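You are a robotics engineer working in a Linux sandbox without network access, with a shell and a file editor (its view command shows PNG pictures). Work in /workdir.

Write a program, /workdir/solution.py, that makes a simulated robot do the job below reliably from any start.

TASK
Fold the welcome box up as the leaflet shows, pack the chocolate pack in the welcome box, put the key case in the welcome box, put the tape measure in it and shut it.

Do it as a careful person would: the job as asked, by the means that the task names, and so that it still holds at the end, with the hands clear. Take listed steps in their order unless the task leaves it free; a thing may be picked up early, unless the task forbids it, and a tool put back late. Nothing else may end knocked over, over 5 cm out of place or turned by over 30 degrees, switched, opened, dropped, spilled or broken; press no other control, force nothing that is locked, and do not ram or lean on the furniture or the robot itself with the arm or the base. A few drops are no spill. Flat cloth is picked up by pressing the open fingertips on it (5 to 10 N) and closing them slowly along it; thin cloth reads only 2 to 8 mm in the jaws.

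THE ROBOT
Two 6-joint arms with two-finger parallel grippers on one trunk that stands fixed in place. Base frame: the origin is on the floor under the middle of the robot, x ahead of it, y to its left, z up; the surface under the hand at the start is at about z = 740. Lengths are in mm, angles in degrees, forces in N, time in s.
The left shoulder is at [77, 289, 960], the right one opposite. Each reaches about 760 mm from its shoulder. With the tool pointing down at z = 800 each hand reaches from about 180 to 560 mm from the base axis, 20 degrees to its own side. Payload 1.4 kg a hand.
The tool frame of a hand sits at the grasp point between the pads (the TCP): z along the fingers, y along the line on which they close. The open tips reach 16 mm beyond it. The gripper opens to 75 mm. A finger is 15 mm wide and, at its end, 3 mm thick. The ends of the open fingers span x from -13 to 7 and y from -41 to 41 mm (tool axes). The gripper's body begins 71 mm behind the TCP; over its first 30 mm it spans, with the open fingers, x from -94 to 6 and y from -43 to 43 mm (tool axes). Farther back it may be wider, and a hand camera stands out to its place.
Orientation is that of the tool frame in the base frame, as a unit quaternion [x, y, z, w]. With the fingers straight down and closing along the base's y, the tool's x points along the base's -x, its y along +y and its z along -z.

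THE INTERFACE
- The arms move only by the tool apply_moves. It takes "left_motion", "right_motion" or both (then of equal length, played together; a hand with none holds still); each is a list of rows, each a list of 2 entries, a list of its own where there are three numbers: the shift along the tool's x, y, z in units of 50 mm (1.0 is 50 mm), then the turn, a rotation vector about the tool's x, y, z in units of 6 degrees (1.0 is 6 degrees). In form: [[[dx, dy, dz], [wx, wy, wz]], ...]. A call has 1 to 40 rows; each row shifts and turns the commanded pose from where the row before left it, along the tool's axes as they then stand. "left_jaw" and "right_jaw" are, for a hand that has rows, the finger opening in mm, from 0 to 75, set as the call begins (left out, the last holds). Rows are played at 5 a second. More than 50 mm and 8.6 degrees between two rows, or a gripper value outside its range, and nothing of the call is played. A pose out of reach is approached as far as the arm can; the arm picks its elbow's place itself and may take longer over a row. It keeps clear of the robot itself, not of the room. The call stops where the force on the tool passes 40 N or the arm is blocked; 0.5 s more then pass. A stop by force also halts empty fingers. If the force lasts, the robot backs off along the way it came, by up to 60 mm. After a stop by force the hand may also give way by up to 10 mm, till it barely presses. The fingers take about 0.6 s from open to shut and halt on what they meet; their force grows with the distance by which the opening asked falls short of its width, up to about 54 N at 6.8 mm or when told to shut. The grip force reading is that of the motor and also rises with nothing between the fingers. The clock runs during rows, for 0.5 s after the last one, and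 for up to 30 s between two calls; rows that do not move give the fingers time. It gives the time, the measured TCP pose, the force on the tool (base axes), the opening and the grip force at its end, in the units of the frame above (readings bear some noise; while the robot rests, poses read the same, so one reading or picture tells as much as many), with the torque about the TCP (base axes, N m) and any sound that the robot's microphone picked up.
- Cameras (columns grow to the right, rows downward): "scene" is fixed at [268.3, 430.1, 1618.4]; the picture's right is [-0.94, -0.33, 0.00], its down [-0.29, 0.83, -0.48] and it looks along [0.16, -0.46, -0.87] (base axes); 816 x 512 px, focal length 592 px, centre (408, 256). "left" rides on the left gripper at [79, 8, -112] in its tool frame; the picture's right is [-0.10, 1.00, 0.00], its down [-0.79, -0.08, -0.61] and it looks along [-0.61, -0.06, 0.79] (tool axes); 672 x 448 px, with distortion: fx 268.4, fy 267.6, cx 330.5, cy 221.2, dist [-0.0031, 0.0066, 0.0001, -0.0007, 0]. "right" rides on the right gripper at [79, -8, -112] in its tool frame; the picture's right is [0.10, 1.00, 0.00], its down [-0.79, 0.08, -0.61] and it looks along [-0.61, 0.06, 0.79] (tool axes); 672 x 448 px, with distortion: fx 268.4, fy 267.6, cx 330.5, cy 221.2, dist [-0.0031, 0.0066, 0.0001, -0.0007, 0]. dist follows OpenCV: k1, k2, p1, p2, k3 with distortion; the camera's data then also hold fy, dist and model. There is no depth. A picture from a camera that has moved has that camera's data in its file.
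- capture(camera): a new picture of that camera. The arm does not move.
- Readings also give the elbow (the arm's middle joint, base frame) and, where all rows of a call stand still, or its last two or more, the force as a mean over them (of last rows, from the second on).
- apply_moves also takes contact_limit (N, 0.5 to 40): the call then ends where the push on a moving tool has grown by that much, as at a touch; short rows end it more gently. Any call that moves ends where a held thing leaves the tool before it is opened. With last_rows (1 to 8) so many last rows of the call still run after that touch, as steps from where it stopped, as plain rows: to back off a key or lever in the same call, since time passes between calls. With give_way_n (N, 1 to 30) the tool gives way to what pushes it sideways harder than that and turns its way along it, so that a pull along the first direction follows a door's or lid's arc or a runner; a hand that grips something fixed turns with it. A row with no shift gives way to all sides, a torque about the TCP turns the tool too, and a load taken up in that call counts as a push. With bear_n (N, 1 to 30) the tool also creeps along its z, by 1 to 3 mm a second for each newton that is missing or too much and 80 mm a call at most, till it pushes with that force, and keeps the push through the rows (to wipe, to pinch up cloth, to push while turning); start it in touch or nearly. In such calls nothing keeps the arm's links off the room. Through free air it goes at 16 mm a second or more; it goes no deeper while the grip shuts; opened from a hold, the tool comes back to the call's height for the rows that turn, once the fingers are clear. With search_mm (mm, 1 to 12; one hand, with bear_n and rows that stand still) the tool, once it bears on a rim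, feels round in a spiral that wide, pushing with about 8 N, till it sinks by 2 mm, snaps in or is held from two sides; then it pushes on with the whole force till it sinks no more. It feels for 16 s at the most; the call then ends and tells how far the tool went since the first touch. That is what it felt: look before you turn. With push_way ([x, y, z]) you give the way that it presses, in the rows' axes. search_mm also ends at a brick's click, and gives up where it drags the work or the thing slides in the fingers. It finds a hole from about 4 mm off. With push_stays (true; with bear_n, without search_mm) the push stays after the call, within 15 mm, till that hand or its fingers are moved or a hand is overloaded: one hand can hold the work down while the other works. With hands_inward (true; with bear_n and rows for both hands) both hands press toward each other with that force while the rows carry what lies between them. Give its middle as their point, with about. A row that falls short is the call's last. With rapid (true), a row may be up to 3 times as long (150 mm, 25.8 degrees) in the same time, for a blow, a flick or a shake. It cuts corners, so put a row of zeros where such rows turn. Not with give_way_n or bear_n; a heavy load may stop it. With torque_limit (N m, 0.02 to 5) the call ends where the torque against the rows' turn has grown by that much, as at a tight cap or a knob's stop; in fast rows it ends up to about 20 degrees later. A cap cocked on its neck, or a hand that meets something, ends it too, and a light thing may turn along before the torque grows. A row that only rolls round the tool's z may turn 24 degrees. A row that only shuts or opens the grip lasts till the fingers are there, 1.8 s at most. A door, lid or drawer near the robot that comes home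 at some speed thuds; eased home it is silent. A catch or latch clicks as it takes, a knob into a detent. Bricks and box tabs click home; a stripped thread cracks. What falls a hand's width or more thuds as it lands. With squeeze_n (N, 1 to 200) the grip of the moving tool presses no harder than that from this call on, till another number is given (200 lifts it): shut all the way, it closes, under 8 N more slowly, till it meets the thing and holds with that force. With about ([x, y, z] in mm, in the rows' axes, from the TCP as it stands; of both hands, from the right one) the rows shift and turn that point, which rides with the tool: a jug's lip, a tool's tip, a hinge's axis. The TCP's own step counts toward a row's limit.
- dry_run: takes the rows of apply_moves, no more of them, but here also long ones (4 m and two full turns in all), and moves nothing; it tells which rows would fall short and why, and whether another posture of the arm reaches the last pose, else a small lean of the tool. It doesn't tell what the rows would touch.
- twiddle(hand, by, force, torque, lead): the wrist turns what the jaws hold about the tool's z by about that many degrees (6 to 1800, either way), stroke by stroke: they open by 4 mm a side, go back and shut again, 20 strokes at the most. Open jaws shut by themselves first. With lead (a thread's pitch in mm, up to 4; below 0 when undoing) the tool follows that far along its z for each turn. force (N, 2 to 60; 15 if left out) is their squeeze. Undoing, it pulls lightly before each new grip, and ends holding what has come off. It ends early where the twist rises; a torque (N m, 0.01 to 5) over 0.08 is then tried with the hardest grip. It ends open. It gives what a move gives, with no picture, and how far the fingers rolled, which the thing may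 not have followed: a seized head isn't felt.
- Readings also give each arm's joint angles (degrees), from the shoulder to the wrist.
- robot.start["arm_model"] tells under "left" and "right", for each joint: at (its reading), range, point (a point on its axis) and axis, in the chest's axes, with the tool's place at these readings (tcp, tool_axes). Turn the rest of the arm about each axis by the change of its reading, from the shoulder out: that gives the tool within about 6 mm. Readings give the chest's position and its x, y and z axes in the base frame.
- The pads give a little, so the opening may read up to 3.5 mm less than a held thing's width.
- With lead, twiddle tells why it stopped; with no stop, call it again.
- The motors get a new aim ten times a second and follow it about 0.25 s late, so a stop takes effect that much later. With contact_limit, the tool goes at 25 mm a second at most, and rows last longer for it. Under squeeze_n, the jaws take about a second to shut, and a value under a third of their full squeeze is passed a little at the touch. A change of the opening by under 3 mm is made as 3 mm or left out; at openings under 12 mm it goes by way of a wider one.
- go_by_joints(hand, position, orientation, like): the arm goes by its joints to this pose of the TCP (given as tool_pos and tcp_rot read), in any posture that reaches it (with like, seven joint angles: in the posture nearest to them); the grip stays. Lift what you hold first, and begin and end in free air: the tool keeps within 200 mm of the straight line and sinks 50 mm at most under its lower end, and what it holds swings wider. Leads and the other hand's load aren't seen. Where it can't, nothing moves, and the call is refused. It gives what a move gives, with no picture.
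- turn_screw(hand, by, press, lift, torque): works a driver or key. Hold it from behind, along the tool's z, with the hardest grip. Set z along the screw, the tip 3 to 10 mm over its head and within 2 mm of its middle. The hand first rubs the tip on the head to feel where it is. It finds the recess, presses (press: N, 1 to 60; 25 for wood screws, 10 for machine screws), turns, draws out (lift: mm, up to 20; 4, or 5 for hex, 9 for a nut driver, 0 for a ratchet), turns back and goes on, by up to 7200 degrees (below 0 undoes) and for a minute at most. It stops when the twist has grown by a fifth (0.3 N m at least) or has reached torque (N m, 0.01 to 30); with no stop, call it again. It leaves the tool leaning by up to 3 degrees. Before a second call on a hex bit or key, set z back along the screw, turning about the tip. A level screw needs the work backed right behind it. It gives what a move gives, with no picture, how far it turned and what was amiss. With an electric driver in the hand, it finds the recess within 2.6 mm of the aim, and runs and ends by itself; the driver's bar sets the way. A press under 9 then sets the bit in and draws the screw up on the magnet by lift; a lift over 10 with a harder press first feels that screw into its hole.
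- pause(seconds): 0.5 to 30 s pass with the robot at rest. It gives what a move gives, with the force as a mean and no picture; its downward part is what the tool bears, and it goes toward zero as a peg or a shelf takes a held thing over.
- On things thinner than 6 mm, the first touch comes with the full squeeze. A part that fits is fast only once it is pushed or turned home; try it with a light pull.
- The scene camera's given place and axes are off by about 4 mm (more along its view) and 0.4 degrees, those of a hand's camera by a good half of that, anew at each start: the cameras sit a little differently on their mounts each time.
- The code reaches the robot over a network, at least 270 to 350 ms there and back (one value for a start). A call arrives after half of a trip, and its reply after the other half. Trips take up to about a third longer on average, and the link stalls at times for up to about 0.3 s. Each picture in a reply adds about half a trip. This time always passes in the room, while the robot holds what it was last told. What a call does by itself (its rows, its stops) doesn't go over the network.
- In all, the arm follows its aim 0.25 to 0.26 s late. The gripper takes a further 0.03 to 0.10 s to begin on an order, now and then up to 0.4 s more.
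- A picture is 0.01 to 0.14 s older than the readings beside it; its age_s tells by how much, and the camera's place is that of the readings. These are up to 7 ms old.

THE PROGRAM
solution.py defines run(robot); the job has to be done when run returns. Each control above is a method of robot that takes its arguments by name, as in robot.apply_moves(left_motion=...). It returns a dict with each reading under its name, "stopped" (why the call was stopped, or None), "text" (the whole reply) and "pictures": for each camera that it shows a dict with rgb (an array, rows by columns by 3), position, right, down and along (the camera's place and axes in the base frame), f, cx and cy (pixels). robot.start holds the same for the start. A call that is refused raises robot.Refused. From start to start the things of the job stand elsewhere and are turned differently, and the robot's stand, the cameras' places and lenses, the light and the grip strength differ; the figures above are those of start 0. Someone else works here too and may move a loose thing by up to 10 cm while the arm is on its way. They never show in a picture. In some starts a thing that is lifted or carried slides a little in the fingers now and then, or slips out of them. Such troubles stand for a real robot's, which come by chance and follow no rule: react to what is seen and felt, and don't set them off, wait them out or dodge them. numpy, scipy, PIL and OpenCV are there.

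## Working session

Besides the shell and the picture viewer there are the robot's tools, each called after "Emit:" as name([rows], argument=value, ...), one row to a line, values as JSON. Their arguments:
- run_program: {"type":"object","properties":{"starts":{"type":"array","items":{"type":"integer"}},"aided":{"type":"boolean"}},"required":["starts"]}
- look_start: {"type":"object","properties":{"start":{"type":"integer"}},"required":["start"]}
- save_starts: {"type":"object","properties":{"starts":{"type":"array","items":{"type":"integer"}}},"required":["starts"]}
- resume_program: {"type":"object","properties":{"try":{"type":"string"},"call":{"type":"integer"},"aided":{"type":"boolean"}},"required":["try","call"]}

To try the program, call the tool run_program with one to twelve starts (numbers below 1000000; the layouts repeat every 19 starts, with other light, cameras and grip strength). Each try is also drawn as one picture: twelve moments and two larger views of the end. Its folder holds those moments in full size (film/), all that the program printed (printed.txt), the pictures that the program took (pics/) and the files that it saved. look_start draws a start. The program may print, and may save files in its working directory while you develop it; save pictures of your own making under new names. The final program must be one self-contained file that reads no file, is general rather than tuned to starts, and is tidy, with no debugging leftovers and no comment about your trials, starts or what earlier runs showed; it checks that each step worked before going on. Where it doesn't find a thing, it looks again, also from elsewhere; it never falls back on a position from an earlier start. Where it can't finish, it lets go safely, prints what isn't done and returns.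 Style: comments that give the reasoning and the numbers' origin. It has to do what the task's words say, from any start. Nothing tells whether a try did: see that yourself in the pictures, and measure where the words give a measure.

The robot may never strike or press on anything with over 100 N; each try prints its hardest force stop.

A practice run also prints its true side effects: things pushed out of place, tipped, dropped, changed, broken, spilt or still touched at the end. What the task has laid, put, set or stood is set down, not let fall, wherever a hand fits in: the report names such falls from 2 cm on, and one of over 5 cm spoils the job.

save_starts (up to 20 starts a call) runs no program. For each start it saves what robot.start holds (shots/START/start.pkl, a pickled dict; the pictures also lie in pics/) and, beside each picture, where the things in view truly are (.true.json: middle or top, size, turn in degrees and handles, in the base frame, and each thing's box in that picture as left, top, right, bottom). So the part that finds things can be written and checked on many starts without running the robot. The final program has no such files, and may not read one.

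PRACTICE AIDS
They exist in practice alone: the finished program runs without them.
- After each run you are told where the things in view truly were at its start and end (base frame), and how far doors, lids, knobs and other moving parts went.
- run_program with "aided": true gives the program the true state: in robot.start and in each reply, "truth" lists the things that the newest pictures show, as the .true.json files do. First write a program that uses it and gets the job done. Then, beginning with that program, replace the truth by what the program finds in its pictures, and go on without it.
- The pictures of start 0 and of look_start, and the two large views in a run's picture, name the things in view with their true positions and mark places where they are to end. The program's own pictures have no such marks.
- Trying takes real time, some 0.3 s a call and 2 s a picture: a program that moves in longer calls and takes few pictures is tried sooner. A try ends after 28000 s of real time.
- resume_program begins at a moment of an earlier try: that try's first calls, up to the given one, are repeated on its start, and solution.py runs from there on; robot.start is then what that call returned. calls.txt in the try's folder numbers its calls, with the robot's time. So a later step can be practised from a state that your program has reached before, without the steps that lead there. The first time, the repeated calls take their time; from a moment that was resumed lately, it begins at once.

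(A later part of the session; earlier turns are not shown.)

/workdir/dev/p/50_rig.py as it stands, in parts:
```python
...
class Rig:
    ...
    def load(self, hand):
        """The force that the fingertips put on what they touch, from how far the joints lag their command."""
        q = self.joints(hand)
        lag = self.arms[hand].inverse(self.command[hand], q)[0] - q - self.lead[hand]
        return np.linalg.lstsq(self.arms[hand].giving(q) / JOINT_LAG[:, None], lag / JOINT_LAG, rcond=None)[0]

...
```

```bash
cd /workdir; cat dev/dbg.py dev/arc.py dev/lidh.py dev/dry.py dev/clear.py dev/last.sh dev/lid.sh
```

```text
import pickle, base64, time, traceback
np.set_printoptions(precision=1, suppress=True, linewidth=200)
_LOG = open('log.txt', 'w')
def log(*a):
    print(*a, file=_LOG); _LOG.flush()
class Counting:
    def __init__(s, robot, n=0):
        s._r, s.n, s.start, s.Refused, s.truth, s.calls = robot, n, robot.start, robot.Refused, robot.start.get('truth'), []
    def __getattr__(s, name):
        f = getattr(s._r, name)
        def call(**kw):
            s.n += 1
            r = f(**kw)
            s.truth = r.get('truth') or s.truth
            if r.get('stopped'): log('   #%d STOPPED' % s.n, r['stopped'])
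            ex = [l for l in r['text'].split('\n') if not l.startswith(('time_s', 'left_', 'right_', 'left joints', 'right joints', 'chest', 'taken', 'truth', 'stopped', 'stops so far'))]
            if ex and name != 'capture': log('   #%d' % s.n, ex)
            return r
        return call
_ABB = {'front wall': 'F', 'back wall': 'B', 'lid': 'lid', 'tuck flap': 'tuck'}
for _s in ('left', 'right'):
    for _a, _b in (('front ear', 'fe'), ('back ear', 'be'), ('outer wall', 'o'), ('wall top', 't'), ('inner wall', 'i'), ('lid wing', 'w')): _ABB[_s + ' ' + _a] = _s[0].upper() + _b
def truth(rig):
    tr = rig.robot.truth or []
    d = {_ABB[t['name'][12:]]: round(t['now']) for t in tr if 'now' in t}
    b = [t for t in tr if t['name'] == 'welcome box']
    return ' '.join('%s=%d' % (k, d[k]) for k in _ABB.values() if k in d and d[k] != 0) + (' box %d,%d,%d y%d t%d' % (*b[0]['centre'], b[0]['yaw'] + 90, b[0].get('tilt', 0)) if b else '')
def vec(v, n=0): return '(' + ','.join('%.*f' % (n, x) for x in v).replace('-0,', '0,') + ')'
def state(rig, label='', hands=HANDS):
    B = inv(rig.belief.box()); s = ''
    for h in hands:
        w = carry(B @ rig.where(h), TIP); g = carry(B @ rig.goal[h], TIP)
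        s += ' %s %s d%s F%s' % (h[0].upper(), vec(w), vec(w - g), vec(B[:3, :3] @ rig.load(h), 1))
    log('#%d %s%s | %s' % (rig.robot.n, label, s, truth(rig)))
def snap(rig, label, *cams):
    for c in cams or ('scene',):
        r = rig.robot.capture(camera=c)['pictures'][c]
        cv2.imwrite('s%03d_%s_%s.png' % (rig.robot.n, label, c[0]), r['rgb'][..., ::-1])
    state(rig, label)
def checkpoint(rig, name, extra=None):
    d = {k: v for k, v in rig.__dict__.items() if k not in ('robot', 'reply', 'arms', 'belief')}
    d['reply'] = {k: v for k, v in rig.reply.items() if k not in ('pictures', 'truth')}
    pickle.dump(dict(d=d, arms={h: a.__dict__ for h, a in rig.arms.items()}, belief=rig.belief.__dict__, n=rig.robot.n, extra=extra), open('ck_%s.pkl' % name, 'wb'))
    log('== checkpoint', name, 'call', rig.robot.n, 't', rig.reply['time_s'])
def restore(robot):
    c = pickle.loads(base64.b64decode(CKPT)); rig = Rig.__new__(Rig); rig.__dict__.update(c['d'])
    rig.robot = Counting(robot, c['n']); rig.arms = {}
    for h, a in c['arms'].items():
        rig.arms[h] = Arm.__new__(Arm); rig.arms[h].__dict__.update(a)
    rig.belief = Belief(); rig.belief.__dict__.update(c['belief']); rig.extra = c['extra']
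    if not hasattr(rig, 'clicks'): rig.clicks, rig.astray = 0, True
    if not hasattr(rig, 'push'): rig.push = {h: np.zeros(3) for h in HANDS}
    return rig
def true_angles(rig):
    return {t['name'][12:].replace(' wall', '').replace(' flap', '').replace('wall top', 'top').replace('lid wing', 'wing'): t['now'] for t in rig.robot.truth if 'now' in t}
def true_box(rig):
    b = [t for t in rig.robot.truth if t['name'] == 'welcome box'][0]
    return pose([*b['centre'][:2], TABLE], turn([0, 0, b['yaw'] + 90]))
def arc(pl, hinge, stations, moment, pitch=0, pull=0, d=4.0):
    """stations: (angle, radius, elevation)"""
    out=[];fs=[]
    for s0,s1 in zip(stations,stations[1:]):
        n=int(np.ceil(max(abs(s1[0]-s0[0])/8,abs(s1[1]-s0[1])/40)))
        for t,r,e in np.linspace(s0,s1,n+1)[1:]:
            out.append(pl.at(hinge+r*cosd(t)+d*sind(t),1.35+r*sind(t)-d*cosd(t),e,pitch))
            F=moment*min(1,t/18)/r
            fs.append(pl.force(-F*sind(t)+pull*cosd(t),F*cosd(t)+pull*sind(t)))
    return out,fs
def inbox(rig,hand,point,yaw=0,pitch=0,e=90,on=TIP):
    """left-hand coordinates, mirrored for the right"""
    s=SIDE[hand]
    return rig.belief.box()@tip_at([point[0],s*point[1],point[2]],attitude(s*yaw,pitch,s*(e-90)),on*np.array([1,s,1]))
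def vecbox(rig,hand,v): return rig.belief.box()[:3,:3]@(np.array(v,float)*[1,SIDE[hand],1])
def ear_tip(wall,ang,eps,r,hz,off=5):
    s=1 if wall=='back' else -1
    P=panel_poses({wall:ang,'left %s ear'%wall:eps})['left %s ear'%wall]
    return carry(P,[s*(59.3+hz),100+r,CARD/2-off]),P[:3,2]
def holder(rig,H,z,v=25):
    s=SIDE[H]
    return rig.belief.box()@tip_at([5,s*v,z],turn([0,-12,0])@attitude(-90*s,20))
def sync(rig):
    if not rig.robot.truth: return dict(front=80,back=75,lid=12)
    if not any(t['name']=='welcome box' for t in rig.robot.truth): rig.robot.capture(camera='scene')
    rig.belief.mean[-3:]=place_of(true_box(rig))+[-1,-5,0]
    ANG.update(true_angles(rig)); return ANG
ANG={}
def face(o,phi,r,off=3):
    P=panel_poses({'left outer':o,'left top':phi/2,'left inner':phi/2})['left inner']
    return carry(P,[0,179.2+r,CARD/2-off])[1:],P[1:3,2]
def side_wall(rig,A):
    H=OTHER[A]; a=Across(rig,A,(0,SIDE[A]))
    rig.move({A:[a.at(250,100,84),a.at(258,10,84,outer=23)],H:[holder(rig,H,110,150),holder(rig,H,100,45)]},160,jaws={A:40,H:0})
    rig.move({H:holder(rig,H,12,45)},160); rig.settle(A,H)
    rig.move({H:holder(rig,H,3,45),A:a.at(256,-1,84,outer=23)},40); rig.move({},push={H:[0,0,-18]}); state(rig,'hold'); sync(rig); a=Across(rig,A,(0,SIDE[A]))
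    P=7
    rig.move({A:a.at(243,-1,84,outer=20)},30)
    rig.move({A:a.at(245.5,0,84,outer=20)},push={A:a.force(-P,-0.5),H:a.force(P/2,-18)}); state(rig,'pre')
    V=lambda t:min(1.3,t/18)
    for ts in ((4,8,12,16),(20,24,28)):
        rig.move({A:[a.at(103+(142.5-t/10)*cosd(t),142.5*sind(t),84-t/2,outer=20) for t in ts]},60,push={A:[a.force(-P*cosd(t)-V(t)*sind(t),-P*sind(t)+V(t)*cosd(t)) for t in ts]}); state(rig,'t%d'%ts[-1],[A])
    rig.move({A:[a.at(262,66,60,outer=20),a.at(275,30,45,10,outer=23)]},120,push={A:[np.zeros(3)]*2,H:[a.force(0,-18)]*2}); state(rig,'rel',[A])
    rig.move({A:a.at(262,5,32,10)},100,jaws={A:0})
    rig.move({A:a.at(228,5,32,10)},80); state(rig,'under',[A])
    def st(o,phi,e,w,p=20): return a.at(*face(o,phi,52)[0],e,p,-w/2)
    def fo(o,phi,F): return a.force(*face(o,phi,52)[1]*F)
    for S in ([(5,15,32,0,12),(20,20,32,0,15),(35,22,36,0),(50,22,40,0)],):
        rig.move({A:[st(*s) for s in S]},100,push={A:[fo(s[0],s[1],1.2) for s in S]}); state(rig,str(S[-1]),[A])
    rig.move({A:st(65,22,42,70)},60,jaws={A:70},wait=2); state(rig,'open',[A])
    for S,F in (([(80,24,50,70),(88,30,50,70)],1.5),([(87,45,52,70),(86,60,55,70)],3),([(86,75,62,70)],3)):
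        rig.move({A:[st(*s) for s in S]},80,push={A:[fo(s[0],s[1],F) for s in S]}); state(rig,str(S[-1]),[A])
    snap(rig,'half','scene',A)
    rig.move({},push={H:np.zeros(3)})
    rig.move({H:[holder(rig,H,20,45),holder(rig,H,100,50),holder(rig,H,120,170)]},160); state(rig,'out',[A])
    checkpoint(rig,'half'+A[0])
    for s in ((87,90,70,66),(88,105,80,62),(89,120,88,56),(90,135,90,47),(90,150,90,36),(90,165,90,23),(90,180,90,10)):
        rig.move({A:st(*s)},60,push={A:a.force(0,-2.5)},jaws={A:s[3]}); state(rig,str(s)+' w%.1f'%rig.width(A),[A])
    snap(rig,'in','scene',A)
    rig.move({},jaws={A:0},wait=4); state(rig,'shut w%.1f'%rig.width(A),[A])
    rig.move({},jaws={A:30},push={A:np.zeros(3)},wait=4); state(rig,'open',[A])
    rig.move({A:a.at(100,110,90,20)},100); snap(rig,'done','scene',A)
    checkpoint(rig,'side'+A[0])
def lidframe(l): return pose([59.3,0,69.85],turn([0,-l,0]))
def onlid(rig,hand,l,point,yaw,pitch,e=90):
    s=SIDE[hand]
    return rig.belief.box()@lidframe(l)@tip_at([point[0],s*point[1],point[2]],attitude(s*yaw,pitch,s*(e-90)))
def tuckpoint(l,t,r,off=4):
    P=lidframe(l)@pose([0,0,113.7],turn([0,-t,0]))
    return carry(P,[off,0,r]),-P[:3,0]
"""Run solution.py against a perfect fake robot: only checks reach and code errors."""
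import sys, os, runpy, numpy as np
os.chdir('/tmp'); g=runpy.run_path('/workdir/solution.py'); G=g['run'].__globals__
Rig=G['Rig']
class R:
    class Refused(Exception): pass
    def pause(s,**k): return dict(text="")
    def capture(s,**k): return dict(text="")
    start={'truth':[]}
low=[]
def send(self,rows,jaws,holding=False,**options):
    self.robot.n+=1
    for h in rows:
        T=self.arms[h].forward(self.wanted[h])[0]
        self.reply=dict(self.reply); self.reply[h+'_tool_pos']=T[:3,3]; self.reply[h+'_tcp_rot']=G['Rotation'].from_matrix(T[:3,:3]).as_quat()
        q=np.zeros(7); q[G['JOINTS']]=self.wanted[h]; self.reply[h+'_joint angles']=q
        self.command[h]=rows[h][-1]
        if h in jaws: self.reply[h+'_grip_width']=max(2.0,jaws[h])
    return True
Rig._play=send; Rig.wait=lambda s,t:None; Rig.take_over=Rig.rest
row=Rig._aim
def _row(self,hand,q):
    a=self.arms[hand]; c=q+self.lead[hand]+a.giving(q)@self.push[hand]; m=np.minimum(c-a.limits[:,0],a.limits[:,1]-c)
    if m.min()<5: low.append((self.robot.n+1,hand,int(m.argmin()),round(float(m.min()),1)))
    return row(self,hand,q)
Rig._aim=_row
Rig.look=lambda s,c:None; Rig.sight_blank=lambda s,*a:0
G['fine']=lambda *a:None; G['snap']=lambda rig,l,*c:None; G['state']=lambda *a,**k:None; G['checkpoint']=lambda *a,**k:None
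try: G['run'](R())
except G['GiveUp'] as e:
    import traceback; print('GIVEUP',e, [(f.lineno,f.line[:90]) for f in traceback.extract_tb(e.__traceback__) if f.name!='move'][1:])
d={}
for n,h,j,m in low: d[n,h,j]=min(m,d.get((n,h,j),9))
print('dry ok; tight joints:',d)
"""Offline clearance between a hand and the box's panels."""
import numpy as np, glob, pickle, cv2
_g={}
exec(''.join(open(f).read() for f in sorted(glob.glob('/workdir/dev/p/*.py'))),_g); globals().update(_g)
def _box(x0,x1,y0,y1,z0,z1,s=5):
    g=np.stack(np.meshgrid(*[np.linspace(a,b,max(2,int((b-a)/s)+1)) for a,b in ((x0,x1),(y0,y1),(z0,z1))],indexing='ij'),-1)
    m=np.ones(g.shape[:3],bool); m[1:-1,1:-1,1:-1]=False
    return g[m]
def _cyl(c,axis,r,h):
    axis=unit(axis); a=unit(np.cross(axis,[0.3,0.5,0.7])); b=np.cross(axis,a)
    return np.array([np.array(c)+axis*t+rr*(a*cosd(k)+b*sind(k)) for t in np.linspace(-h/2,h/2,int(h/7)+2) for k in range(0,360,12) for rr in ((r,r*.66,r*.33) if abs(t)==h/2 else (r,))])
def hand_points(hand,opening=0):
    P={'tip':[],'finger':[]}
    for d in np.arange(0,80,3.):
        th=np.interp(d,[0,26,62,80],[3,7.8,23,25]); x0=-6-d*0.727
        for s in (1,-1):
            pts=[[x,s*(opening/2+y),15.3-d] for x in np.linspace(x0,5,int((5-x0)/4)+2) for y in (0,th)]+[[x,s*(opening/2+y),15.3-d] for x in (x0,5) for y in np.linspace(0,th,int(th/4)+2)]
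            P['tip' if d<14 else 'finger']+=pts
    w=max(43,opening/2+25)
    P['plate']=_box(-94,6,-w,w,-101,-65)
    P['motor']=_cyl([-44,0,-150],[0,0,1],34,100)
    c=np.array([90,8*SIDE[hand],-124.])
    P['camera']=c+_box(-14,14,-14,14,-14,14)
    P['stalk']=np.vstack([_cyl((c+[-20,0,-140])/2*[1,0,1]+[0,c[1],0],c*[1,0,1]-[-20,0,-140],6,100)])
    return {k:np.array(v,float) for k,v in P.items()}
def _poly_dist(p,line):
    a=np.array([l[:2] for l in line],float); b=np.roll(a,-1,0); e=b-a
    t=np.clip(((p[:,None]-a)*e).sum(2)/(e*e).sum(1),0,1)
    d=np.linalg.norm(p[:,None]-a-t[...,None]*e,axis=2).min(1)
    cross=((a[:,1]>p[:,None,1])!=(b[:,1]>p[:,None,1]))&(p[:,None,0]<a[:,0]+(p[:,None,1]-a[:,1])*e[:,0]/(e[:,1]+1e-12))
    return np.where(cross.sum(1)%2==1,0,d)
_H={}
_st=pickle.load(open('/workdir/shots/2/start.pkl','rb'))
ARMS={h:Arm(_st['arm_model'][h],pose(_st['chest position'])) for h in HANDS}
BOX=pose([400,0,TABLE])
def arm_points(hand,T,box=None):
    box=BOX if box is None else box; a=ARMS[hand]; W=box@T
    q=np.array([np.degrees(np.arctan2(W[1,3]-300*SIDE[hand],W[0,3]-60))*-1*0+a.zero[0],*a.zero[1:]])
    for t in (0.25,0.5,0.75,1): q,room=a.inverse(between(a.tool,W,t),q)
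    F,p,ax=a.forward(q); B=inv(box)
    c=p[5]+ax[5]*((p[4]-p[5])@ax[5]); out=unit(p[4]-c)
    P={'j5':_cyl(c+72*out,out,31,66),'j4':_cyl(p[3],ax[3],34,70),'fore':_cyl((p[2]+p[3])/2,p[3]-p[2],27,np.linalg.norm(p[3]-p[2]))}
    return {k:carry(B,v) for k,v in P.items()},q,room
def clearance(hand,T,angles,opening=0,limit=12,box=None):
    """T: tool pose in the box's frame. Gives {(part,panel): mm} below limit."""
    if (hand,opening) not in _H: _H[hand,opening]=hand_points(hand,opening)
    out={}; poses=panel_poses(angles)
    parts,q,room=arm_points(hand,T,box)
    if room<6: out['joints',str(np.round(q))]=room
    for part,w in {**{k:carry(T,v) for k,v in _H[hand,opening].items()},**parts}.items():
        if w[:,2].min()<limit and part!='tip': out[part,'table']=round(w[:,2].min())
        for name,P in poses.items():
            if name=='floor' and part=='tip': continue
            l=carry(inv(P),w); h=abs(l[:,2]-CARD/2); near=h<limit+2
            if not near.any(): continue
            d=np.hypot(np.maximum(h[near]-CARD/2,0),_poly_dist(l[near,:2],PANELS[name][3])).min()
            if d<limit: out[part,name]=round(d)
    return out
def show(label,c,skip=()):
    print(label,' '.join('%s/%s=%d'%(a,b.replace('left ','L').replace('right ','R'),d) for (a,b),d in c.items() if (a,b) not in skip and a not in skip))
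def hand_gap(Tl,Tr,ol=0,orr=0,box=None):
    from scipy.spatial import cKDTree
    a,b=[np.vstack([carry(T,np.vstack(list(hand_points(h,o).values())))]+list(arm_points(h,T,box)[0].values())) for h,T,o in (('left',Tl,ol),('right',Tr,orr))]
    return round(cKDTree(a).query(b)[0].min())
#!/bin/bash
# last.sh [cols scale [pattern]] : log and pictures of the newest run
cd /workdir; d=$(ls -td runs/*/ | head -1); echo $d $(date +%H:%M)
grep -v "^\(left\|right\) [0-9]" $d/log.txt | cut -c1-220; tail -n 5 $d/printed.txt
f=$(ls $d/s[0-9]*${3}*.png 2>/dev/null); [ -n "$f" ] && python3 dev/mont.py /tmp/a.png ${1:-3} ${2:-0.7} $f
#!/bin/bash
/workdir/dev/last.sh "$@" | sed 's/ \(Lfe\|Lbe\|Rfe\|Rbe\|Lo\|Ro\|Lt\|Rt\|Li\|Ri\)=[0-9]*//g; s/ [FB]=\(88\|89\|90\)//g'
```

```bash
cd /workdir; for f in e11 e12 e13 e14; do echo "#### $f"; awk '/^def run/{p=1} /^def /{if(!($2 ~ /^(arc|inbox|vecbox|ear_tip|holder|sync|face|side_wall|lidframe|onlid|tuckpoint)\(/)) q=1; else q=0} q' dev/$f.py; done
```

```text
#### e11
def run(robot):
    rig=restore(robot)
    A='right' if rig.belief.mean[-1]<0 else 'left'; H=OTHER[A]
    a=Across(rig,A,(1,0)); h=Across(rig,H,(-1,0))
    rig.move({H:[h.at(22,80,45),h.at(22,12,38)],A:[a.at(320,80,84),a.at(316,10,84,outer=23)]},160,jaws={H:0,A:40})
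    rig.settle(A,H)
    rig.move({H:h.at(22,1,38,outer=3),A:a.at(314,-1,84,outer=23)},40)
    N=20
    rig.move({},push={H:h.force(0,-N)}); state(rig,'hold')
    P=8
    rig.move({A:a.at(302,-1,84,outer=20)},30)
    rig.move({A:a.at(304.5,0,84,outer=20)},push={A:a.force(-P,-0.5),H:h.force(-P/2,-N)}); state(rig,'pre')
    ts=(4,8,12,16,20,24,28)
    V=lambda t:min(1.4,t/18)
    rig.move({A:[a.at(59.3+(245-t/10)*cosd(t),245*sind(t),84-t/2,outer=20) for t in ts]},80,push={A:[a.force(-P*cosd(t)-V(t)*sind(t),-P*sind(t)+V(t)*cosd(t)) for t in ts]}); state(rig,'t%d'%ts[-1])
    rig.move({A:[a.at(330,115,60,outer=20),a.at(335,30,45,12,outer=23),a.at(322,3,42,12,outer=23)]},120,push={A:[np.zeros(3)]*3,H:[h.force(0,-N)]*3}); state(rig,'rel')
    rig.move({A:[a.at(288,3,42,12,outer=23),a.at(281,25,35,12,outer=20)]},80); state(rig,'under')
    R=224
    rig.move({A:a.at(59.3+R*cosd(14),R*sind(14),30,12)},40,jaws={A:0},wait=3); state(rig,'pinch w=%.1f'%rig.width(A))
    S=[(14,R,30),(30,R,32),(60,R,55),(85,R,72)]
    for i in range(len(S)-1):
        p,f=arc(a,59.3,S[i:i+2],340,12,3,0)
        rig.move({A:p},120,push={A:f,H:h.force(0,-N)}); state(rig,'t%d'%S[i+1][0])
    p,f=arc(a,59.3,[(85,R,72),(48,R,48)],0,12,0,0)
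    rig.move({A:p},160,push={A:f,H:h.force(0,-N)}); state(rig,'back')
    rig.move({A:a.at(59.3+275*cosd(46),275*sind(46),46,12)},120,jaws={A:40}); snap(rig,'rel','scene')
    checkpoint(rig,'b50')
    rig.move({A:[a.at(290,160,40,10),a.at(260,60,26,10),a.at(125,30,26,10)]},160,jaws={A:0}); state(rig,'behind')
    S=[(27,55,26),(55,55,26),(80,55,32),(100,55,42),(120,55,50),(135,55,55),(150,53,60),(160,52,62)]
    for i in range(len(S)-1):
        p,f=arc(a,59.3,S[i:i+2],340*(i>0),10)
        rig.move({A:p},100,push={A:f,H:h.force(0,-N)+0.5*f[-1]*[-1,-1,0]}); state(rig,'t%d'%S[i+1][0])
    snap(rig,'x','scene',H)
    p,f=arc(a,59.3,[(160,52,62),(120,55,50),(70,55,30)],0,10)
    rig.move({A:p},120,push={A:f,H:h.force(0,-N)}); snap(rig,'done','scene')
    checkpoint(rig,'b')
#### e12
def run(robot):
    rig=restore(robot)
    A='right' if rig.belief.mean[-1]<0 else 'left'; H=OTHER[A]
    rig.belief.mean[-2]-=2
    V0=-30*SIDE[A]
    a=Across(rig,A,(1,0),V0); h=Across(rig,H,(-1,0),V0)
    rig.move({H:[h.at(22,15,38),h.at(150,60,72)],A:[a.at(130,60,35,10),a.at(190,200,50,10)]},150,push={H:[np.zeros(3)]*2},jaws={H:22})
    rig.move({A:[rig.eased(A,a.at(170,275,65,10)),rig.eased(A,a.at(40,275,70,10)),rig.eased(A,a.at(22,120,82,5)),a.at(22,12,82,5)],H:[h.at(150,60,72)]*3+[h.at(139,10,72,outer=14)]},160)
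    rig.settle(A,H); state(rig,'above')
    rig.move({A:a.at(22,1,82,5),H:h.at(137,-1,72,outer=14)},40)
    N=22;P=11
    rig.move({},push={A:a.force(0,-N)}); state(rig,'hold')
    rig.move({H:h.at(125,0,72,outer=11)},30)
    rig.move({H:h.at(127.5,0,72,outer=11)},push={H:h.force(-P,-0.5),A:a.force(-P/2,-N)}); state(rig,'pre')
    V=lambda t:min(3.4,t/5)
    for ts in ((5,10,15),(20,25),(30,)):
        rig.move({H:[h.at(59.3+68*cosd(t),0.5+68*sind(t),72-t/2,outer=11) for t in ts]},40,push={H:[h.force(-P*cosd(t)-V(t)*sind(t),-P*sind(t)+V(t)*cosd(t)) for t in ts]}); state(rig,'t%d'%ts[-1])
    rig.move({H:[h.at(140,36,57,outer=11),h.at(145,20,40),h.at(140,4,30)]},100,push={H:[np.zeros(3)]*3,A:[a.force(0,-N)]*3},jaws={H:22}); snap(rig,'rel','scene')
    checkpoint(rig,'flift')
    rig.move({H:h.at(140,3,30)},jaws={H:0},wait=3)
    rig.move({H:h.at(115,3,30)},60); state(rig,'under')
    S=[(5,56,30),(40,56,30),(75,55,32),(100,55,40),(125,55,45),(140,55,45),(150,55,48),(160,55,52)]
    for i in range(len(S)-1):
        p,f=arc(h,59.3,S[i:i+2],240,0)
        rig.move({H:p},100,push={H:f,A:a.force(0,-N)+0.5*f[-1]*[-1,-1,0]}); state(rig,'t%d'%S[i+1][0])
    snap(rig,'x','scene',H)
    p,f=arc(h,59.3,[(160,55,52),(120,55,45),(70,55,30)],0,0)
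    rig.move({H:p},120,push={H:f,A:a.force(0,-N)}); snap(rig,'done','scene')
    checkpoint(rig,'f')
#### e13
def run(robot):
    rig=restore(robot)
    A='right' if rig.belief.mean[-1]<0 else 'left'; H=OTHER[A]
    V0=-30*SIDE[A]
    a=Across(rig,A,(1,0),V0); h=Across(rig,H,(-1,0),V0)
    rig.move({H:[h.at(130,70,50),h.at(150,110,70)],A:[a.at(22,20,82,5),rig.eased(A,a.at(10,110,82,5))]},150,push={A:[np.zeros(3)]*2})
    up=[rig.eased(A,a.at(10,300,80)),rig.eased(A,a.at(200,300,80)),PARK[A]]
    rig.move({A:up},180)
    rig.belief.box_moved(6,3)
    log(rig.belief.mean[-3:])
    for c in ('scene',H): log(c,rig.sight_blank(rig.look(c),SIDES),rig.belief.mean[-3:])
    goal=np.array([400,0,0.])
    F=81
    for flip in (0,180):
        start=place_of(rig.belief.box())
        end=start+(goal-start)*(0.65 if flip==0 else 1)
        def grip(place,up=0):
            B=box_at(place)
            R=B[:3,:3]@turn([0,F-90,0])@attitude(SIDE[H]*(90-flip),0)
            return tip_at(carry(B,[-59.3-(50+up)*cosd(F),SIDE[H]*30,(50+up)*sind(F)]),R)
        if flip: rig.move({H:tip_at(rig.tip(H),attitude(-30*SIDE[H]))},200)
        rig.move({H:[grip(start,45)]},180,jaws={H:40})
        rig.move({H:[grip(start)]},100)
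        rig.move({},jaws={H:0},wait=3); state(rig,'pinch %.1f'%rig.width(H),[H])
        rig.move({H:[grip(start+t*(end-start)) for t in np.linspace(0,1,7)[1:]]},120); state(rig,'turned',[H])
        rig.move({},jaws={H:30},wait=2)
        rig.move({H:[grip(end,45)]},120)
        rig.belief.box_moved(4,3,end)
        for c in ('scene',H): log(c,rig.sight_blank(rig.look(c),SIDES),rig.belief.mean[-3:])
    snap(rig,'done','scene',H)
    checkpoint(rig,'turned')
#### e14
def run(robot):
    rig=restore(robot)
    for A in HANDS:
        H=OTHER[A]
        rig.move({A:[inbox(rig,A,(-60,170,130),-20,10,70),inbox(rig,A,(0,230,100),0,5,50)]},200,jaws={A:0}); state(rig,'a',[A])
        rig.move({H:[holder(rig,H,110,150),holder(rig,H,100),holder(rig,H,12)]},160,jaws={H:0}); state(rig,'b',[H])
        rig.move({H:holder(rig,H,3)},40); rig.move({},push={H:[0,0,-18]}); state(rig,'hold',[H]); ang=sync(rig)
        rig.move({A:[inbox(rig,A,(80,200,50),0,0,40),inbox(rig,A,(95,180,20),0,0,38),inbox(rig,A,(85,140,18),0,0,38)]},160)
        for wall,S in (('back',[(-15,0,38),(10,0,38),(30,0,38),(50,8,36),(70,15,35),(90,20,35),(110,26,33),(130,30,32),(150,32,32),(160,32,32)]),('front',[(e,0,42) for e in (-15,10,30,50,70,90,110,130,150,160)])):
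            def st(eps,p,e,r=38): return inbox(rig,A,ear_tip(wall,ang[wall],eps,r,np.interp(eps,[90,130],[18,13]))[0],0,p,e)
            def fo(eps): return (vecbox(rig,A,ear_tip(wall,ang[wall],eps,38,32)[1])*2.2+[0,0,-0.5])*(eps>0)
            if wall=='front': rig.move({A:[inbox(rig,A,(0,190,50),0,10,40),inbox(rig,A,(-95,180,30),0,0,42),st(-25,0,42)]},160)
            for part in (S[:3],S[3:6],S[6:8],S[8:]):
                rig.move({A:[st(*s) for s in part]},120,push={A:[fo(s[0]) for s in part]}); state(rig,'%s %d'%(wall,part[-1][0]),[A])
            back=S[-2:3:-1]
            rig.move({A:[st(*s) for s in back]+[st(60,*S[4][1:],r=70)]},160,push={A:[np.zeros(3)]*(len(back)+1)}); state(rig,'rel',[A])
        rig.move({},push={H:np.zeros(3)}); state(rig,'off',[H])
        rig.move({H:[holder(rig,H,20),holder(rig,H,100),holder(rig,H,120,150)],A:[inbox(rig,A,(-30,190,60),0,0,45),inbox(rig,A,(-40,200,120),-20,10,60),inbox(rig,A,(-40,220,130),-40,10,80)]},160); state(rig,'out',[H]); sync(rig)
    snap(rig,'done','scene')
    checkpoint(rig,'ears')
```

```bash
cd /workdir; for f in e20 e21 e22 e23 e27; do echo "#### $f"; awk '/^def /{if(!($2 ~ /^(arc|inbox|vecbox|ear_tip|holder|sync|face|lidframe|onlid|tuckpoint)\(/)) q=1; else q=0; if ($2 ~ /^side_wall\(/) {n++; if(n==1) q=0}} q' dev/$f.py; done
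```

```text
#### e20
def fine(rig,l):
    t=true_angles(rig); log('   ',l,{k:t.get(k) for k in ('left outer','left top','left inner','right outer','right top','right inner','front','back')})
def run(robot):
    rig=restore(robot); sync(rig); A='left'; H='right'
    rig.move({A:inbox(rig,A,(70,220,130),-90,50)},100,jaws={A:60})
    rig.move({A:inbox(rig,A,(0,250,110),0,10)},160,jaws={A:40}); rig.regain()
    def at(h,u,v,z,p): return inbox(rig,h,(u,v,z),0,p)
    rig.move({H:[at(H,25,100,90,45),at(H,28,100,28,45)]},100,jaws={H:30})
    rig.move({H:at(H,28,100,19,45)},30); rig.move({},push={H:[0,0,-20]}); state(rig,'press')
    rig.move({},push={H:np.zeros(3)})
    def hold(z,v=58): return inbox(rig,H,(-5,v,z),0,25,82)
    rig.move({H:[at(H,25,100,45,45),at(H,10,100,100,30)]},100); sync(rig)
    rig.move({H:[hold(100),hold(15)]},120,jaws={H:0}); rig.move({H:hold(5)},40); rig.move({},push={H:[0,0,-18]}); state(rig,'hold'); sync(rig)
    a=Across(rig,A,(0,SIDE[A]))
    for k in range(3):
        lift_edge(rig,a,103,142.5,7,0,16,2)
        got=pinch_edge(rig,a,103,142.5,12)
        if got: break
    t,R=got
    for S in ([(t,R,34),(35,R,38),(60,R,60)],[(60,R,60),(88,R,85)]):
        p,f=a.arc(103,S,200,12,3,0); rig.move({A:p},120,push={A:f}); state(rig,'swing',[A])
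    rig.wait(5)
    p,f=a.arc(103,[(88,R,85),(56,R,56)],0,12,0,0); rig.move({A:p},120,push={A:f})
    rig.move({},jaws={A:30},wait=1)
    def st(o,phi,e,w,p=20,r=48,off=3): return a.at(*face(o,phi,r,off)[0],e,p,-w/2)
    def fo(o,phi,F): return a.force(*face(o,phi,52)[1]*F)
    rig.move({A:a.at(103+170*cosd(56),170*sind(56),56,12)},120); state(rig,'rel',[A])
    rig.move({A:[st(40,10,42,70,r=95),st(40,10,36,70)]},120,jaws={A:70}); state(rig,'behind',[A])
    for S,F in (([(55,12,38,70),(68,18,44,70),(80,22,50,70),(88,30,50,70)],1.5),([(87,45,52,70),(86,60,55,70),(86,75,62,70)],3)):
        rig.move({A:[st(*s) for s in S]},80,push={A:[fo(s[0],s[1],F) for s in S]}); state(rig,str(S[-1]),[A])
    for s in ((87,90,70,66),(88,105,80,62),(89,120,88,56,28),(90,135,90,47,36),(90,150,90,36,42)):
        rig.move({A:st(*s)},60,push={A:a.force(0,-2.5)},jaws={A:s[3]}); state(rig,str(s)+' w%.1f'%rig.width(A),[A])
    checkpoint(rig,'l150')
    rig.move({A:at(A,28,92,28,45)},60,jaws={A:28},push={A:np.zeros(3)}); state(rig,'w%.1f'%rig.width(A),[A]); fine(rig,'')
    rig.move({A:at(A,28,98,26,45)},60,jaws={A:17},wait=2); state(rig,'w%.1f'%rig.width(A),[A]); fine(rig,'')
    rig.move({A:at(A,28,99,21,45)},push={A:[0,0,-12]}); state(rig,'press',[A]); fine(rig,'')
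    for w in (12,8):
        rig.move({},jaws={A:w},wait=4); state(rig,'shut w%.1f'%rig.width(A),[A]); fine(rig,'')
    rig.move({},push={A:np.zeros(3)}); rig.move({},jaws={A:24},wait=2); state(rig,'open')
    rig.move({A:at(A,28,100,19,45)},push={A:[0,0,-20]}); state(rig,'press',[A]); fine(rig,'')
    rig.move({},push={A:np.zeros(3),H:np.zeros(3)}); fine(rig,'off')
    rig.move({A:[at(A,25,100,45,45),at(A,10,105,110,30),at(A,-20,200,130,15)],H:[hold(30),hold(110),at(H,-20,200,130,15)]},100); rig.regain()
    snap(rig,'done','scene'); fine(rig,'')
    checkpoint(rig,'sides')
#### e21
def item(rig,name):
    for c in (None,'scene'):
        if c: rig.robot.capture(camera=c)
        for t in rig.robot.truth:
            if t['name']==name: return t
    log('unseen',name); return {'key case':dict(centre=[379,376,748],yaw=-167),'tape measure':dict(centre=[575,325,748],yaw=-155),'chocolate pack':dict(centre=[313,-299,748],yaw=97)}[name]
def lidpoint(lid,s,v,off):
    P=panel_poses({'back':90,'lid':lid})['lid']
    return carry(P,[127.8+s,v,CARD/2+off]),P[:3,2]
def run(robot):
    rig=restore(robot); sync(rig); A='left'; H='right'
    def hold(z,v=58): return inbox(rig,H,(-5,v,z),0,25,82)
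    def on(l): return inbox(rig,A,lidpoint(l,100,50,6)[0],0,40,78)
    rig.move({H:[hold(110),hold(15)],A:[inbox(rig,A,(-10,120,180),0,40,78),inbox(rig,A,(20,50,175),0,40,78)]},120,jaws={H:0,A:0}); rig.move({H:hold(5)},40); rig.move({},push={H:[0,0,-15]}); state(rig,'hold')
    L=(0,-12,-25,-38,-50)
    rig.move({A:[on(l) for l in L]},100,push={A:[vecbox(rig,A,-lidpoint(l,0,0,0)[1]*2*(l<0)) for l in L]}); state(rig,'back')
    rig.wait(8); state(rig,'held')
    rig.move({A:[on(l) for l in (-30,-10,10)]},120,push={A:[np.zeros(3)]*3}); state(rig,'rel')
    rig.move({},push={H:np.zeros(3)})
    rig.move({H:[hold(20),hold(120),PARK[H]],A:[on(10),inbox(rig,A,(-10,150,180),0,30,78),PARK[A]]},160); snap(rig,'open','scene'); sync(rig)
    for k,(name,h,w,sq) in enumerate((('chocolate pack','right',50,6),('key case','left',48,12),('tape measure','left',52,12))):
        t=item(rig,name); c=np.array([*t['centre'][:2],TABLE])+[-1,-3,0]; best=None
        for p in (10,20,30,40):
            for y in np.arange(-4,5)*(90 if w==52 else 180)+t['yaw']:
                if abs(y)>180: continue
                G=lambda z,y=y,p=p:tip_at(c+[0,0,z+5.7*sind(p)],attitude(y,p))
                r=min(rig.posture(h,G(60))[1],rig.posture(h,G(3))[1],20)-p/10
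                if best is None or r>best[0]: best=(r,G,p,y)
        r,G,p,y=best; log(name,r,p,y)
        rig.move({h:rig.way(h,G(60))+[G(25)]},160,jaws={h:75}); rig.settle(h); rig.move({h:G(3)},60)
        rig.move({h:G(3)},jaws={h:0},wait=12,squeeze_n=sq); log(rig.width(h),rig.reply[h+'_grip_force'])
        f0=rig.force(h)
        P=lambda z,v=0:inbox(rig,h,(0,v,z+5.7*sind(p)),-90,p)
        z=CARD+16*k+3
        rig.move({h:[G(30),rig.eased(h,G(120))]},100,holding=True); state(rig,'up %.1f'%rig.width(h),[h])
        rig.move({h:rig.way(h,P(115,150))+[P(105),P(z+15)]},140,holding=True); rig.settle(h); state(rig,'over',[h])
        rig.move({h:P(z-2)},30); state(rig,'down',[h])
        rig.move({},jaws={h:w+8},wait=3,); rig.move({h:[P(105),P(115,150)]},120,squeeze_n=200); log(item(rig,name))
        rig.move({h:rig.way(h,PARK[h])},160)
    snap(rig,'packed','scene')
    checkpoint(rig,'packed')
#### e22
def run(robot):
    rig=restore(robot); sync(rig); l=-20
    def both(f): return {h:f(h) for h in HANDS}
    def wing(h,th,ll,r=20,p=58,s=45): return onlid(rig,h,ll,(-r*sind(th),92.5+r*cosd(th),s),-90+max(th,24),p)
    rig.move(both(lambda h:rig.way(h,wing(h,8,l,90,s=70))),160,jaws=both(lambda h:50))
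    rig.move(both(lambda h:[wing(h,8,l)]),80)
    rig.move({},jaws=both(lambda h:0),wait=4); state(rig,'pinch %.1f %.1f'%(rig.width('left'),rig.width('right')))
    rig.move(both(lambda h:[wing(h,t,l) for t in (25,40,55,70,85,98)]),140,push=both(lambda h:[0,0,-2])); state(rig,'th')
    rig.move(both(lambda h:[wing(h,98,x) for x in (-8,4,16)]),80,push=both(lambda h:[0,0,-3])); state(rig,'up')
    rig.wait(7); state(rig,'held')
    l=6
    rig.move(both(lambda h:[wing(h,t,l) for t in (85,70,55)]),150,push=both(lambda h:np.zeros(3)))
    rig.move({},jaws=both(lambda h:24),wait=2)
    rig.move(both(lambda h:[wing(h,55,l,80,s=70)]),120); snap(rig,'rel','scene'); l=sync(rig).get('lid',3)
    checkpoint(rig,'ph1')
    def clamp(h,D,w,gap,ll=l,a=-10,p=57):
        c=gap-w/2
        return onlid(rig,h,ll,(D*sind(a)+c*cosd(a),92.5-D*cosd(a)+c*sind(a),64),a-90,p)
    rig.move(both(lambda h:[clamp(h,-70,46,0,a=10),clamp(h,-45,46,12)]),150,jaws=both(lambda h:46)); state(rig,'side')
    for v,a in ((-10,-10),(12,-10),(32,-2)):
        rig.move(both(lambda h:[clamp(h,v,46,12 if v<20 else 8,a=a)]),60); state(rig,'v%d'%v)
    for w in (36,28,22):
        rig.move(both(lambda h:[clamp(h,32,w,2,a=0)]),60,jaws=both(lambda h:w),wait=2); state(rig,'w%d %.1f %.1f'%(w,rig.width('left'),rig.reply['left_grip_force']))
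    rig.move(both(lambda h:[clamp(h,32,22,2,16,0)]),100); snap(rig,'clamped','scene')
    rig.wait(8); state(rig,'held')
    checkpoint(rig,'clamp')
    A,H='right','left'; l=16
    rig.move({A:clamp(A,32,40,5,l,0)},jaws={A:40},wait=2)
    rig.move({A:[clamp(A,-15,40,5,l,0),clamp(A,-60,40,0,l,0)]},80); state(rig,'out')
    def tk(t,r=45,off=4,p=25):
        P=tuckpoint(l,t,r,off)[0]; return rig.eased(A,inbox(rig,A,(P[0],10,P[2]),0,p,80))
    rig.move({A:rig.way(A,rig.eased(A,inbox(rig,A,(65,150,250),0,30)))+[tk(0,75,35),tk(0,45,20)]},160,jaws={A:0}); state(rig,'behind')
    for T in ((0,15,30,45),(60,75,90),(105,)):
        rig.move({A:[tk(t) for t in T]},100,push={A:[vecbox(rig,A,tuckpoint(l,t,0)[1]*4*(t>0)) for t in T]}); state(rig,'t%d'%T[-1])
    rig.wait(8); snap(rig,'tuck','scene')
    rig.move({A:[tk(t) for t in (80,55,30)]},100,push={A:[np.zeros(3)]*3}); state(rig,'rel')
    rig.move({H:clamp(H,32,40,5,l,0)},jaws={H:40},wait=2)
    rig.move({H:[clamp(H,-15,40,5,l,0),clamp(H,-60,40,0,l,0)]},80); snap(rig,'out','scene')
    checkpoint(rig,'tuck')
#### e23
def run(robot):
    rig=restore(robot); A,H='left','right'
    rig.move({H:[rig.eased(H,inbox(rig,H,(-30,60,230),0,30)),inbox(rig,H,(-90,160,170),-40,30)]},150); l=sync(rig)['lid']
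    def fw(z): return inbox(rig,H,(-59.3,45,z),-90,25)
    def tp(ll,t,v=60,r=33,p=36):
        return rig.belief.box()@lidframe(ll)@pose([0,0,113.7],turn([0,-t,0]))@tip_at([0,v,r],attitude(-90,p))
    rig.move({H:rig.way(H,fw(100))+[fw(50)],A:rig.way(A,tp(l,2,125,75))+[tp(l,2)]},140,jaws={H:30,A:50})
    rig.move({},jaws={H:0,A:0},wait=4); state(rig,'pinch %.1f %.1f'%(rig.width('left'),rig.width('right')))
    for S in (((9,20),(2,40),(-6,60)),((-15,80),(-24,100))):
        rig.move({A:[tp(*s) for s in S]},100); state(rig,str(S[-1]))
    rig.wait(8); snap(rig,'tuck','scene')
    rig.move({A:[tp(-15,80),tp(-4,62)]},140); rig.move({},jaws={A:30,H:24},wait=2)
    rig.move({A:tp(-4,62,125,75),H:fw(110)},120); state(rig,'rel'); sync(rig)
    checkpoint(rig,'t60')
    def tk(ll,t,p,r=45,off=4):
        P=tuckpoint(ll,t,r,off)[0]; return inbox(rig,A,(P[0],-15,P[2]),-15,p)
    def fo(ll,t,F): return vecbox(rig,A,tuckpoint(ll,t,0)[1]*F)
    def back(u,v,z): return inbox(rig,H,(u,v,z),-85,38)
    rig.move({H:rig.way(H,back(70,190,110)),A:rig.way(A,rig.eased(A,tk(-4,60,30,off=45)))},160,jaws={A:0,H:0}); state(rig,'above')
    S=((-4,60,30,0),(8,62,30,0.7),(20,64,30,1),(33,67,30,1.2),(45,70,35,1.5))
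    rig.move({A:[tk(*s[:3]) for s in S]},70,push={A:[fo(s[0],s[1],s[3]) for s in S]}); state(rig,str(S[-1]))
    rig.move({H:[back(80,120,70),back(78,25,55),back(67,20,55)]},120); state(rig,'stop')
    for S in (((46,80,42,2),(47,92,50,3)),((48,108,58,4),),((56,108,60,4),),((62,108,62,4),),((68,106,62,4),)):
        rig.move({A:[tk(*s[:3]) for s in S]},50,push={A:[fo(s[0],s[1],s[3]) for s in S],H:vecbox(rig,H,(-2,0,0))}); state(rig,str(S[-1]))
    snap(rig,'entry','scene',A)
    rig.move({},push={A:np.zeros(3),H:np.zeros(3)})
    rig.move({A:[inbox(rig,A,(-85,-15,100),-15,55)],H:back(80,25,70)},80); state(rig,'rel')
    checkpoint(rig,'entry')
    def top(ll,off=4):
        P=carry(lidframe(ll),[off,0,100]); return inbox(rig,A,(P[0],0,P[2]),-15,20)
    rig.move({A:[inbox(rig,A,(-90,0,160),-15,30),top(55,15)],H:[back(80,100,90),back(80,170,110)]},140)
    rig.move({A:[top(70),top(80),top(90)]},60); state(rig,'down')
    rig.move({},push={A:[0,0,-10]}); state(rig,'press'); rig.wait(10)
    rig.move({},push={A:np.zeros(3)}); rig.move({A:top(90,60)},60); state(rig,'off'); rig.wait(10); snap(rig,'end','scene',A)
#### e27
def run(robot):
    rig=restore(robot); A,H='left','right'
    def fork(u,z,w,tilt=15,p=40,lidfinger=False):
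        c=np.array([u,z+3.5])+(-1 if lidfinger else 1)*w/2*np.array([cosd(tilt),sind(tilt)])
        return inbox(rig,A,(c[0],10,c[1]),-90,p,90+tilt)
    def tk(ll,t,w,r=34,off=2):
        P=tuckpoint(ll,t,r,off)[0]; return fork(P[0],P[2],w)
    def fo(ll,t,F): return vecbox(rig,A,tuckpoint(ll,t,0)[1]*F)
    def back(u,v,z): return rig.belief.box()@tip_at([u,-v,z],turn([0,15,0])@attitude(80,45))
    def top(ll,s,w,off=1.5,tilt=10):
        P=carry(lidframe(ll),[off,0,s]); return fork(P[0],P[2],w,tilt,lidfinger=True)
    def hold(): return vecbox(rig,H,(np.clip(rig.firmer(H)@rig.belief.box()[:3,0],-7,0),0,0))
    rig.move({A:inbox(rig,A,(0,140,275),-90,50)},160); rig.move({H:rig.way(H,back(70,190,130)),A:rig.way(A,tk(0,48,60,30,off=35))},160,jaws={A:60,H:0}); rig.astray=True; rig.regain(); state(rig,'above'); sync(rig)
    S=((-1,47,0),(8,54,0.9),(20,60,1.6),(32,65,2.2),(43,68,2.6))
    rig.move({A:[tk(*s[:2],60) for s in S]},70,push={A:[fo(*s) for s in S]}); state(rig,str(S[-1]),[A])
    rig.move({H:[back(80,120,70),back(80,10,58),back(67,10,58)]},120); state(rig,'stop')
    rig.move({A:[tk(44,85,60),tk(45,100,60)]},60,push={A:[fo(44,85,3.5),fo(45,100,4.5)],H:vecbox(rig,H,(-3,0,0))}); state(rig,'100')
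    for ll,t,r,w,d in ((46,113,34,60,(0.8,0,0)),(48,114,34,50,(0,0,0)),(56,114,34,48,(0,0,-0.5)),(63,114,32,48,(0,0,-0.5)),(70,112,29,48,(0,0,-0.5))):
        rig.move({A:tk(ll,t,w,r)},50,jaws={A:w},push={A:rig.firmer(A)+vecbox(rig,A,d),H:hold()},wait=1); state(rig,str((ll,t,w)))
    snap(rig,'entry','scene',A)
    checkpoint(rig,'entry')
    rig.move({A:top(70,65,75)},50,jaws={A:75},push={A:[0,0,-4],H:np.zeros(3)},wait=1); state(rig,'rel')
    for l in (76,83,90):
        rig.move({A:top(l,65,75)},60,push={A:[0,0,-6]}); state(rig,'down')
    rig.move({},push={A:[0,0,-14]}); state(rig,'press'); rig.wait(10); snap(rig,'pressed','scene')
    checkpoint(rig,'pressed')
    rig.move({},push={A:np.zeros(3)}); rig.move({A:top(90,65,75,70),H:back(85,60,90)},60); state(rig,'off'); rig.wait(20); snap(rig,'end','scene',A)
```

```bash
cd /workdir; python3 - <<'E'
import json,glob
d=json.load(open(sorted(glob.glob('shots/2/pics/*scene*.true.json'))[0]))
print(type(d), d.keys() if isinstance(d,dict) else '')
for t in d['things'] if 'things' in d else d.values(): print(t)
E
```

```text
<class 'dict'> dict_keys(['time_s', 'things'])
{'name': 'welcome box', 'centre': [370.0, 42.0, 741.0], 'size': [206.0, 118.0, 3.0], 'yaw': -98.0, 'tilt': 0, 'foot_top_z': [740.0, 743.0], 'box': [342, 251, 418, 323]}
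{'name': 'chocolate pack', 'centre': [313.0, -299.0, 748.0], 'size': [110.0, 50.0, 16.0], 'yaw': 97.0, 'tilt': 0, 'foot_top_z': [740.0, 756.0], 'box': [376, 384, 435, 450]}
{'name': 'welcome box inside', 'top': [373.0, 42.0, 743.0], 'size': [162.0, 91.0], 'yaw': -98.0}
{'name': 'key case', 'centre': [379.0, 376.0, 748.0], 'size': [95.0, 48.0, 16.0], 'yaw': -167.0, 'tilt': 0, 'foot_top_z': [740.0, 756.0]}
{'name': 'tape measure', 'centre': [575.0, 325.0, 748.0], 'size': [52.0, 52.0, 16.0], 'yaw': -155.0, 'tilt': 0, 'foot_top_z': [740.0, 756.0], 'box': [416, 187, 442, 204]}
{'name': 'welcome box left wall top', 'centre': [394.0, 216.0, 741.0], 'moves': 'turns', 'axis': [0.99, -0.14, 0.0], 'pivot': [393.0, 213.0, 741.0], 'now': 0.0, 'shut_open': [90.0, 0.0], 'box': [340, 232, 392, 238]}
{'name': 'welcome box left inner wall', 'centre': [399.0, 253.0, 741.0], 'handles': [[403.0, 279.0, 741.0]], 'moves': 'turns', 'axis': [0.99, -0.14, 0.0], 'pivot': [394.0, 220.0, 741.0], 'now': 0.0, 'shut_open': [90.0, 0.0], 'box': [340, 215, 392, 237]}
{'name': 'welcome box left outer wall', 'centre': [389.0, 179.0, 741.0], 'moves': 'turns', 'axis': [0.99, -0.14, 0.0], 'pivot': [384.0, 144.0, 741.0], 'now': -0.0, 'shut_open': [90.0, 0.0], 'box': [338, 233, 399, 257]}
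{'name': 'welcome box left front ear', 'centre': [296.0, 180.0, 741.0], 'handles': [[302.0, 200.0, 741.0]], 'moves': 'turns', 'axis': [0.99, -0.14, 0.0], 'pivot': [290.0, 154.0, 741.0], 'now': -0.0, 'shut_open': [90.0, 0.0], 'box': [309, 244, 341, 261]}
{'name': 'welcome box left back ear', 'centre': [478.0, 155.0, 741.0], 'handles': [[477.0, 176.0, 741.0]], 'moves': 'turns', 'axis': [0.99, -0.14, 0.0], 'pivot': [477.0, 128.0, 741.0], 'now': 0.0, 'shut_open': [90.0, 0.0], 'box': [397, 235, 431, 252]}
{'name': 'welcome box right front ear', 'centre': [261.0, -70.0, 741.0], 'handles': [[262.0, -91.0, 741.0]], 'moves': 'turns', 'axis': [-0.99, 0.14, 0.0], 'pivot': [262.0, -44.0, 741.0], 'now': -0.0, 'shut_open': [90.0, 0.0], 'box': [317, 321, 355, 345]}
{'name': 'welcome box right outer wall', 'centre': [350.0, -95.0, 741.0], 'moves': 'turns', 'axis': [-0.99, 0.14, 0.0], 'pivot': [355.0, -60.0, 741.0], 'now': -0.0, 'shut_open': [90.0, 0.0], 'box': [353, 314, 426, 349]}
{'name': 'welcome box right wall top', 'centre': [345.0, -132.0, 741.0], 'moves': 'turns', 'axis': [-0.99, 0.14, 0.0], 'pivot': [346.0, -128.0, 741.0], 'now': 0.0, 'shut_open': [90.0, 0.0], 'box': [360, 340, 424, 350]}
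{'name': 'welcome box right inner wall', 'centre': [340.0, -169.0, 741.0], 'handles': [[337.0, -195.0, 741.0]], 'moves': 'turns', 'axis': [-0.99, 0.14, 0.0], 'pivot': [345.0, -135.0, 741.0], 'now': 0.0, 'shut_open': [90.0, 0.0], 'box': [361, 342, 430, 378]}
{'name': 'welcome box front wall', 'centre': [277.0, 55.0, 741.0], 'moves': 'turns', 'axis': [0.14, 0.99, 0.0], 'pivot': [311.0, 50.0, 741.0], 'now': 0.0, 'shut_open': [90.0, 0.0], 'box': [309, 258, 354, 326]}
{'name': 'welcome box left lid wing', 'centre': [570.0, 133.0, 741.0], 'handles': [[585.0, 158.0, 741.0]], 'moves': 'turns', 'axis': [0.99, -0.14, 0.0], 'pivot': [564.0, 108.0, 741.0], 'now': 0.0, 'shut_open': [90.0, 0.0], 'box': [433, 231, 483, 251]}
```

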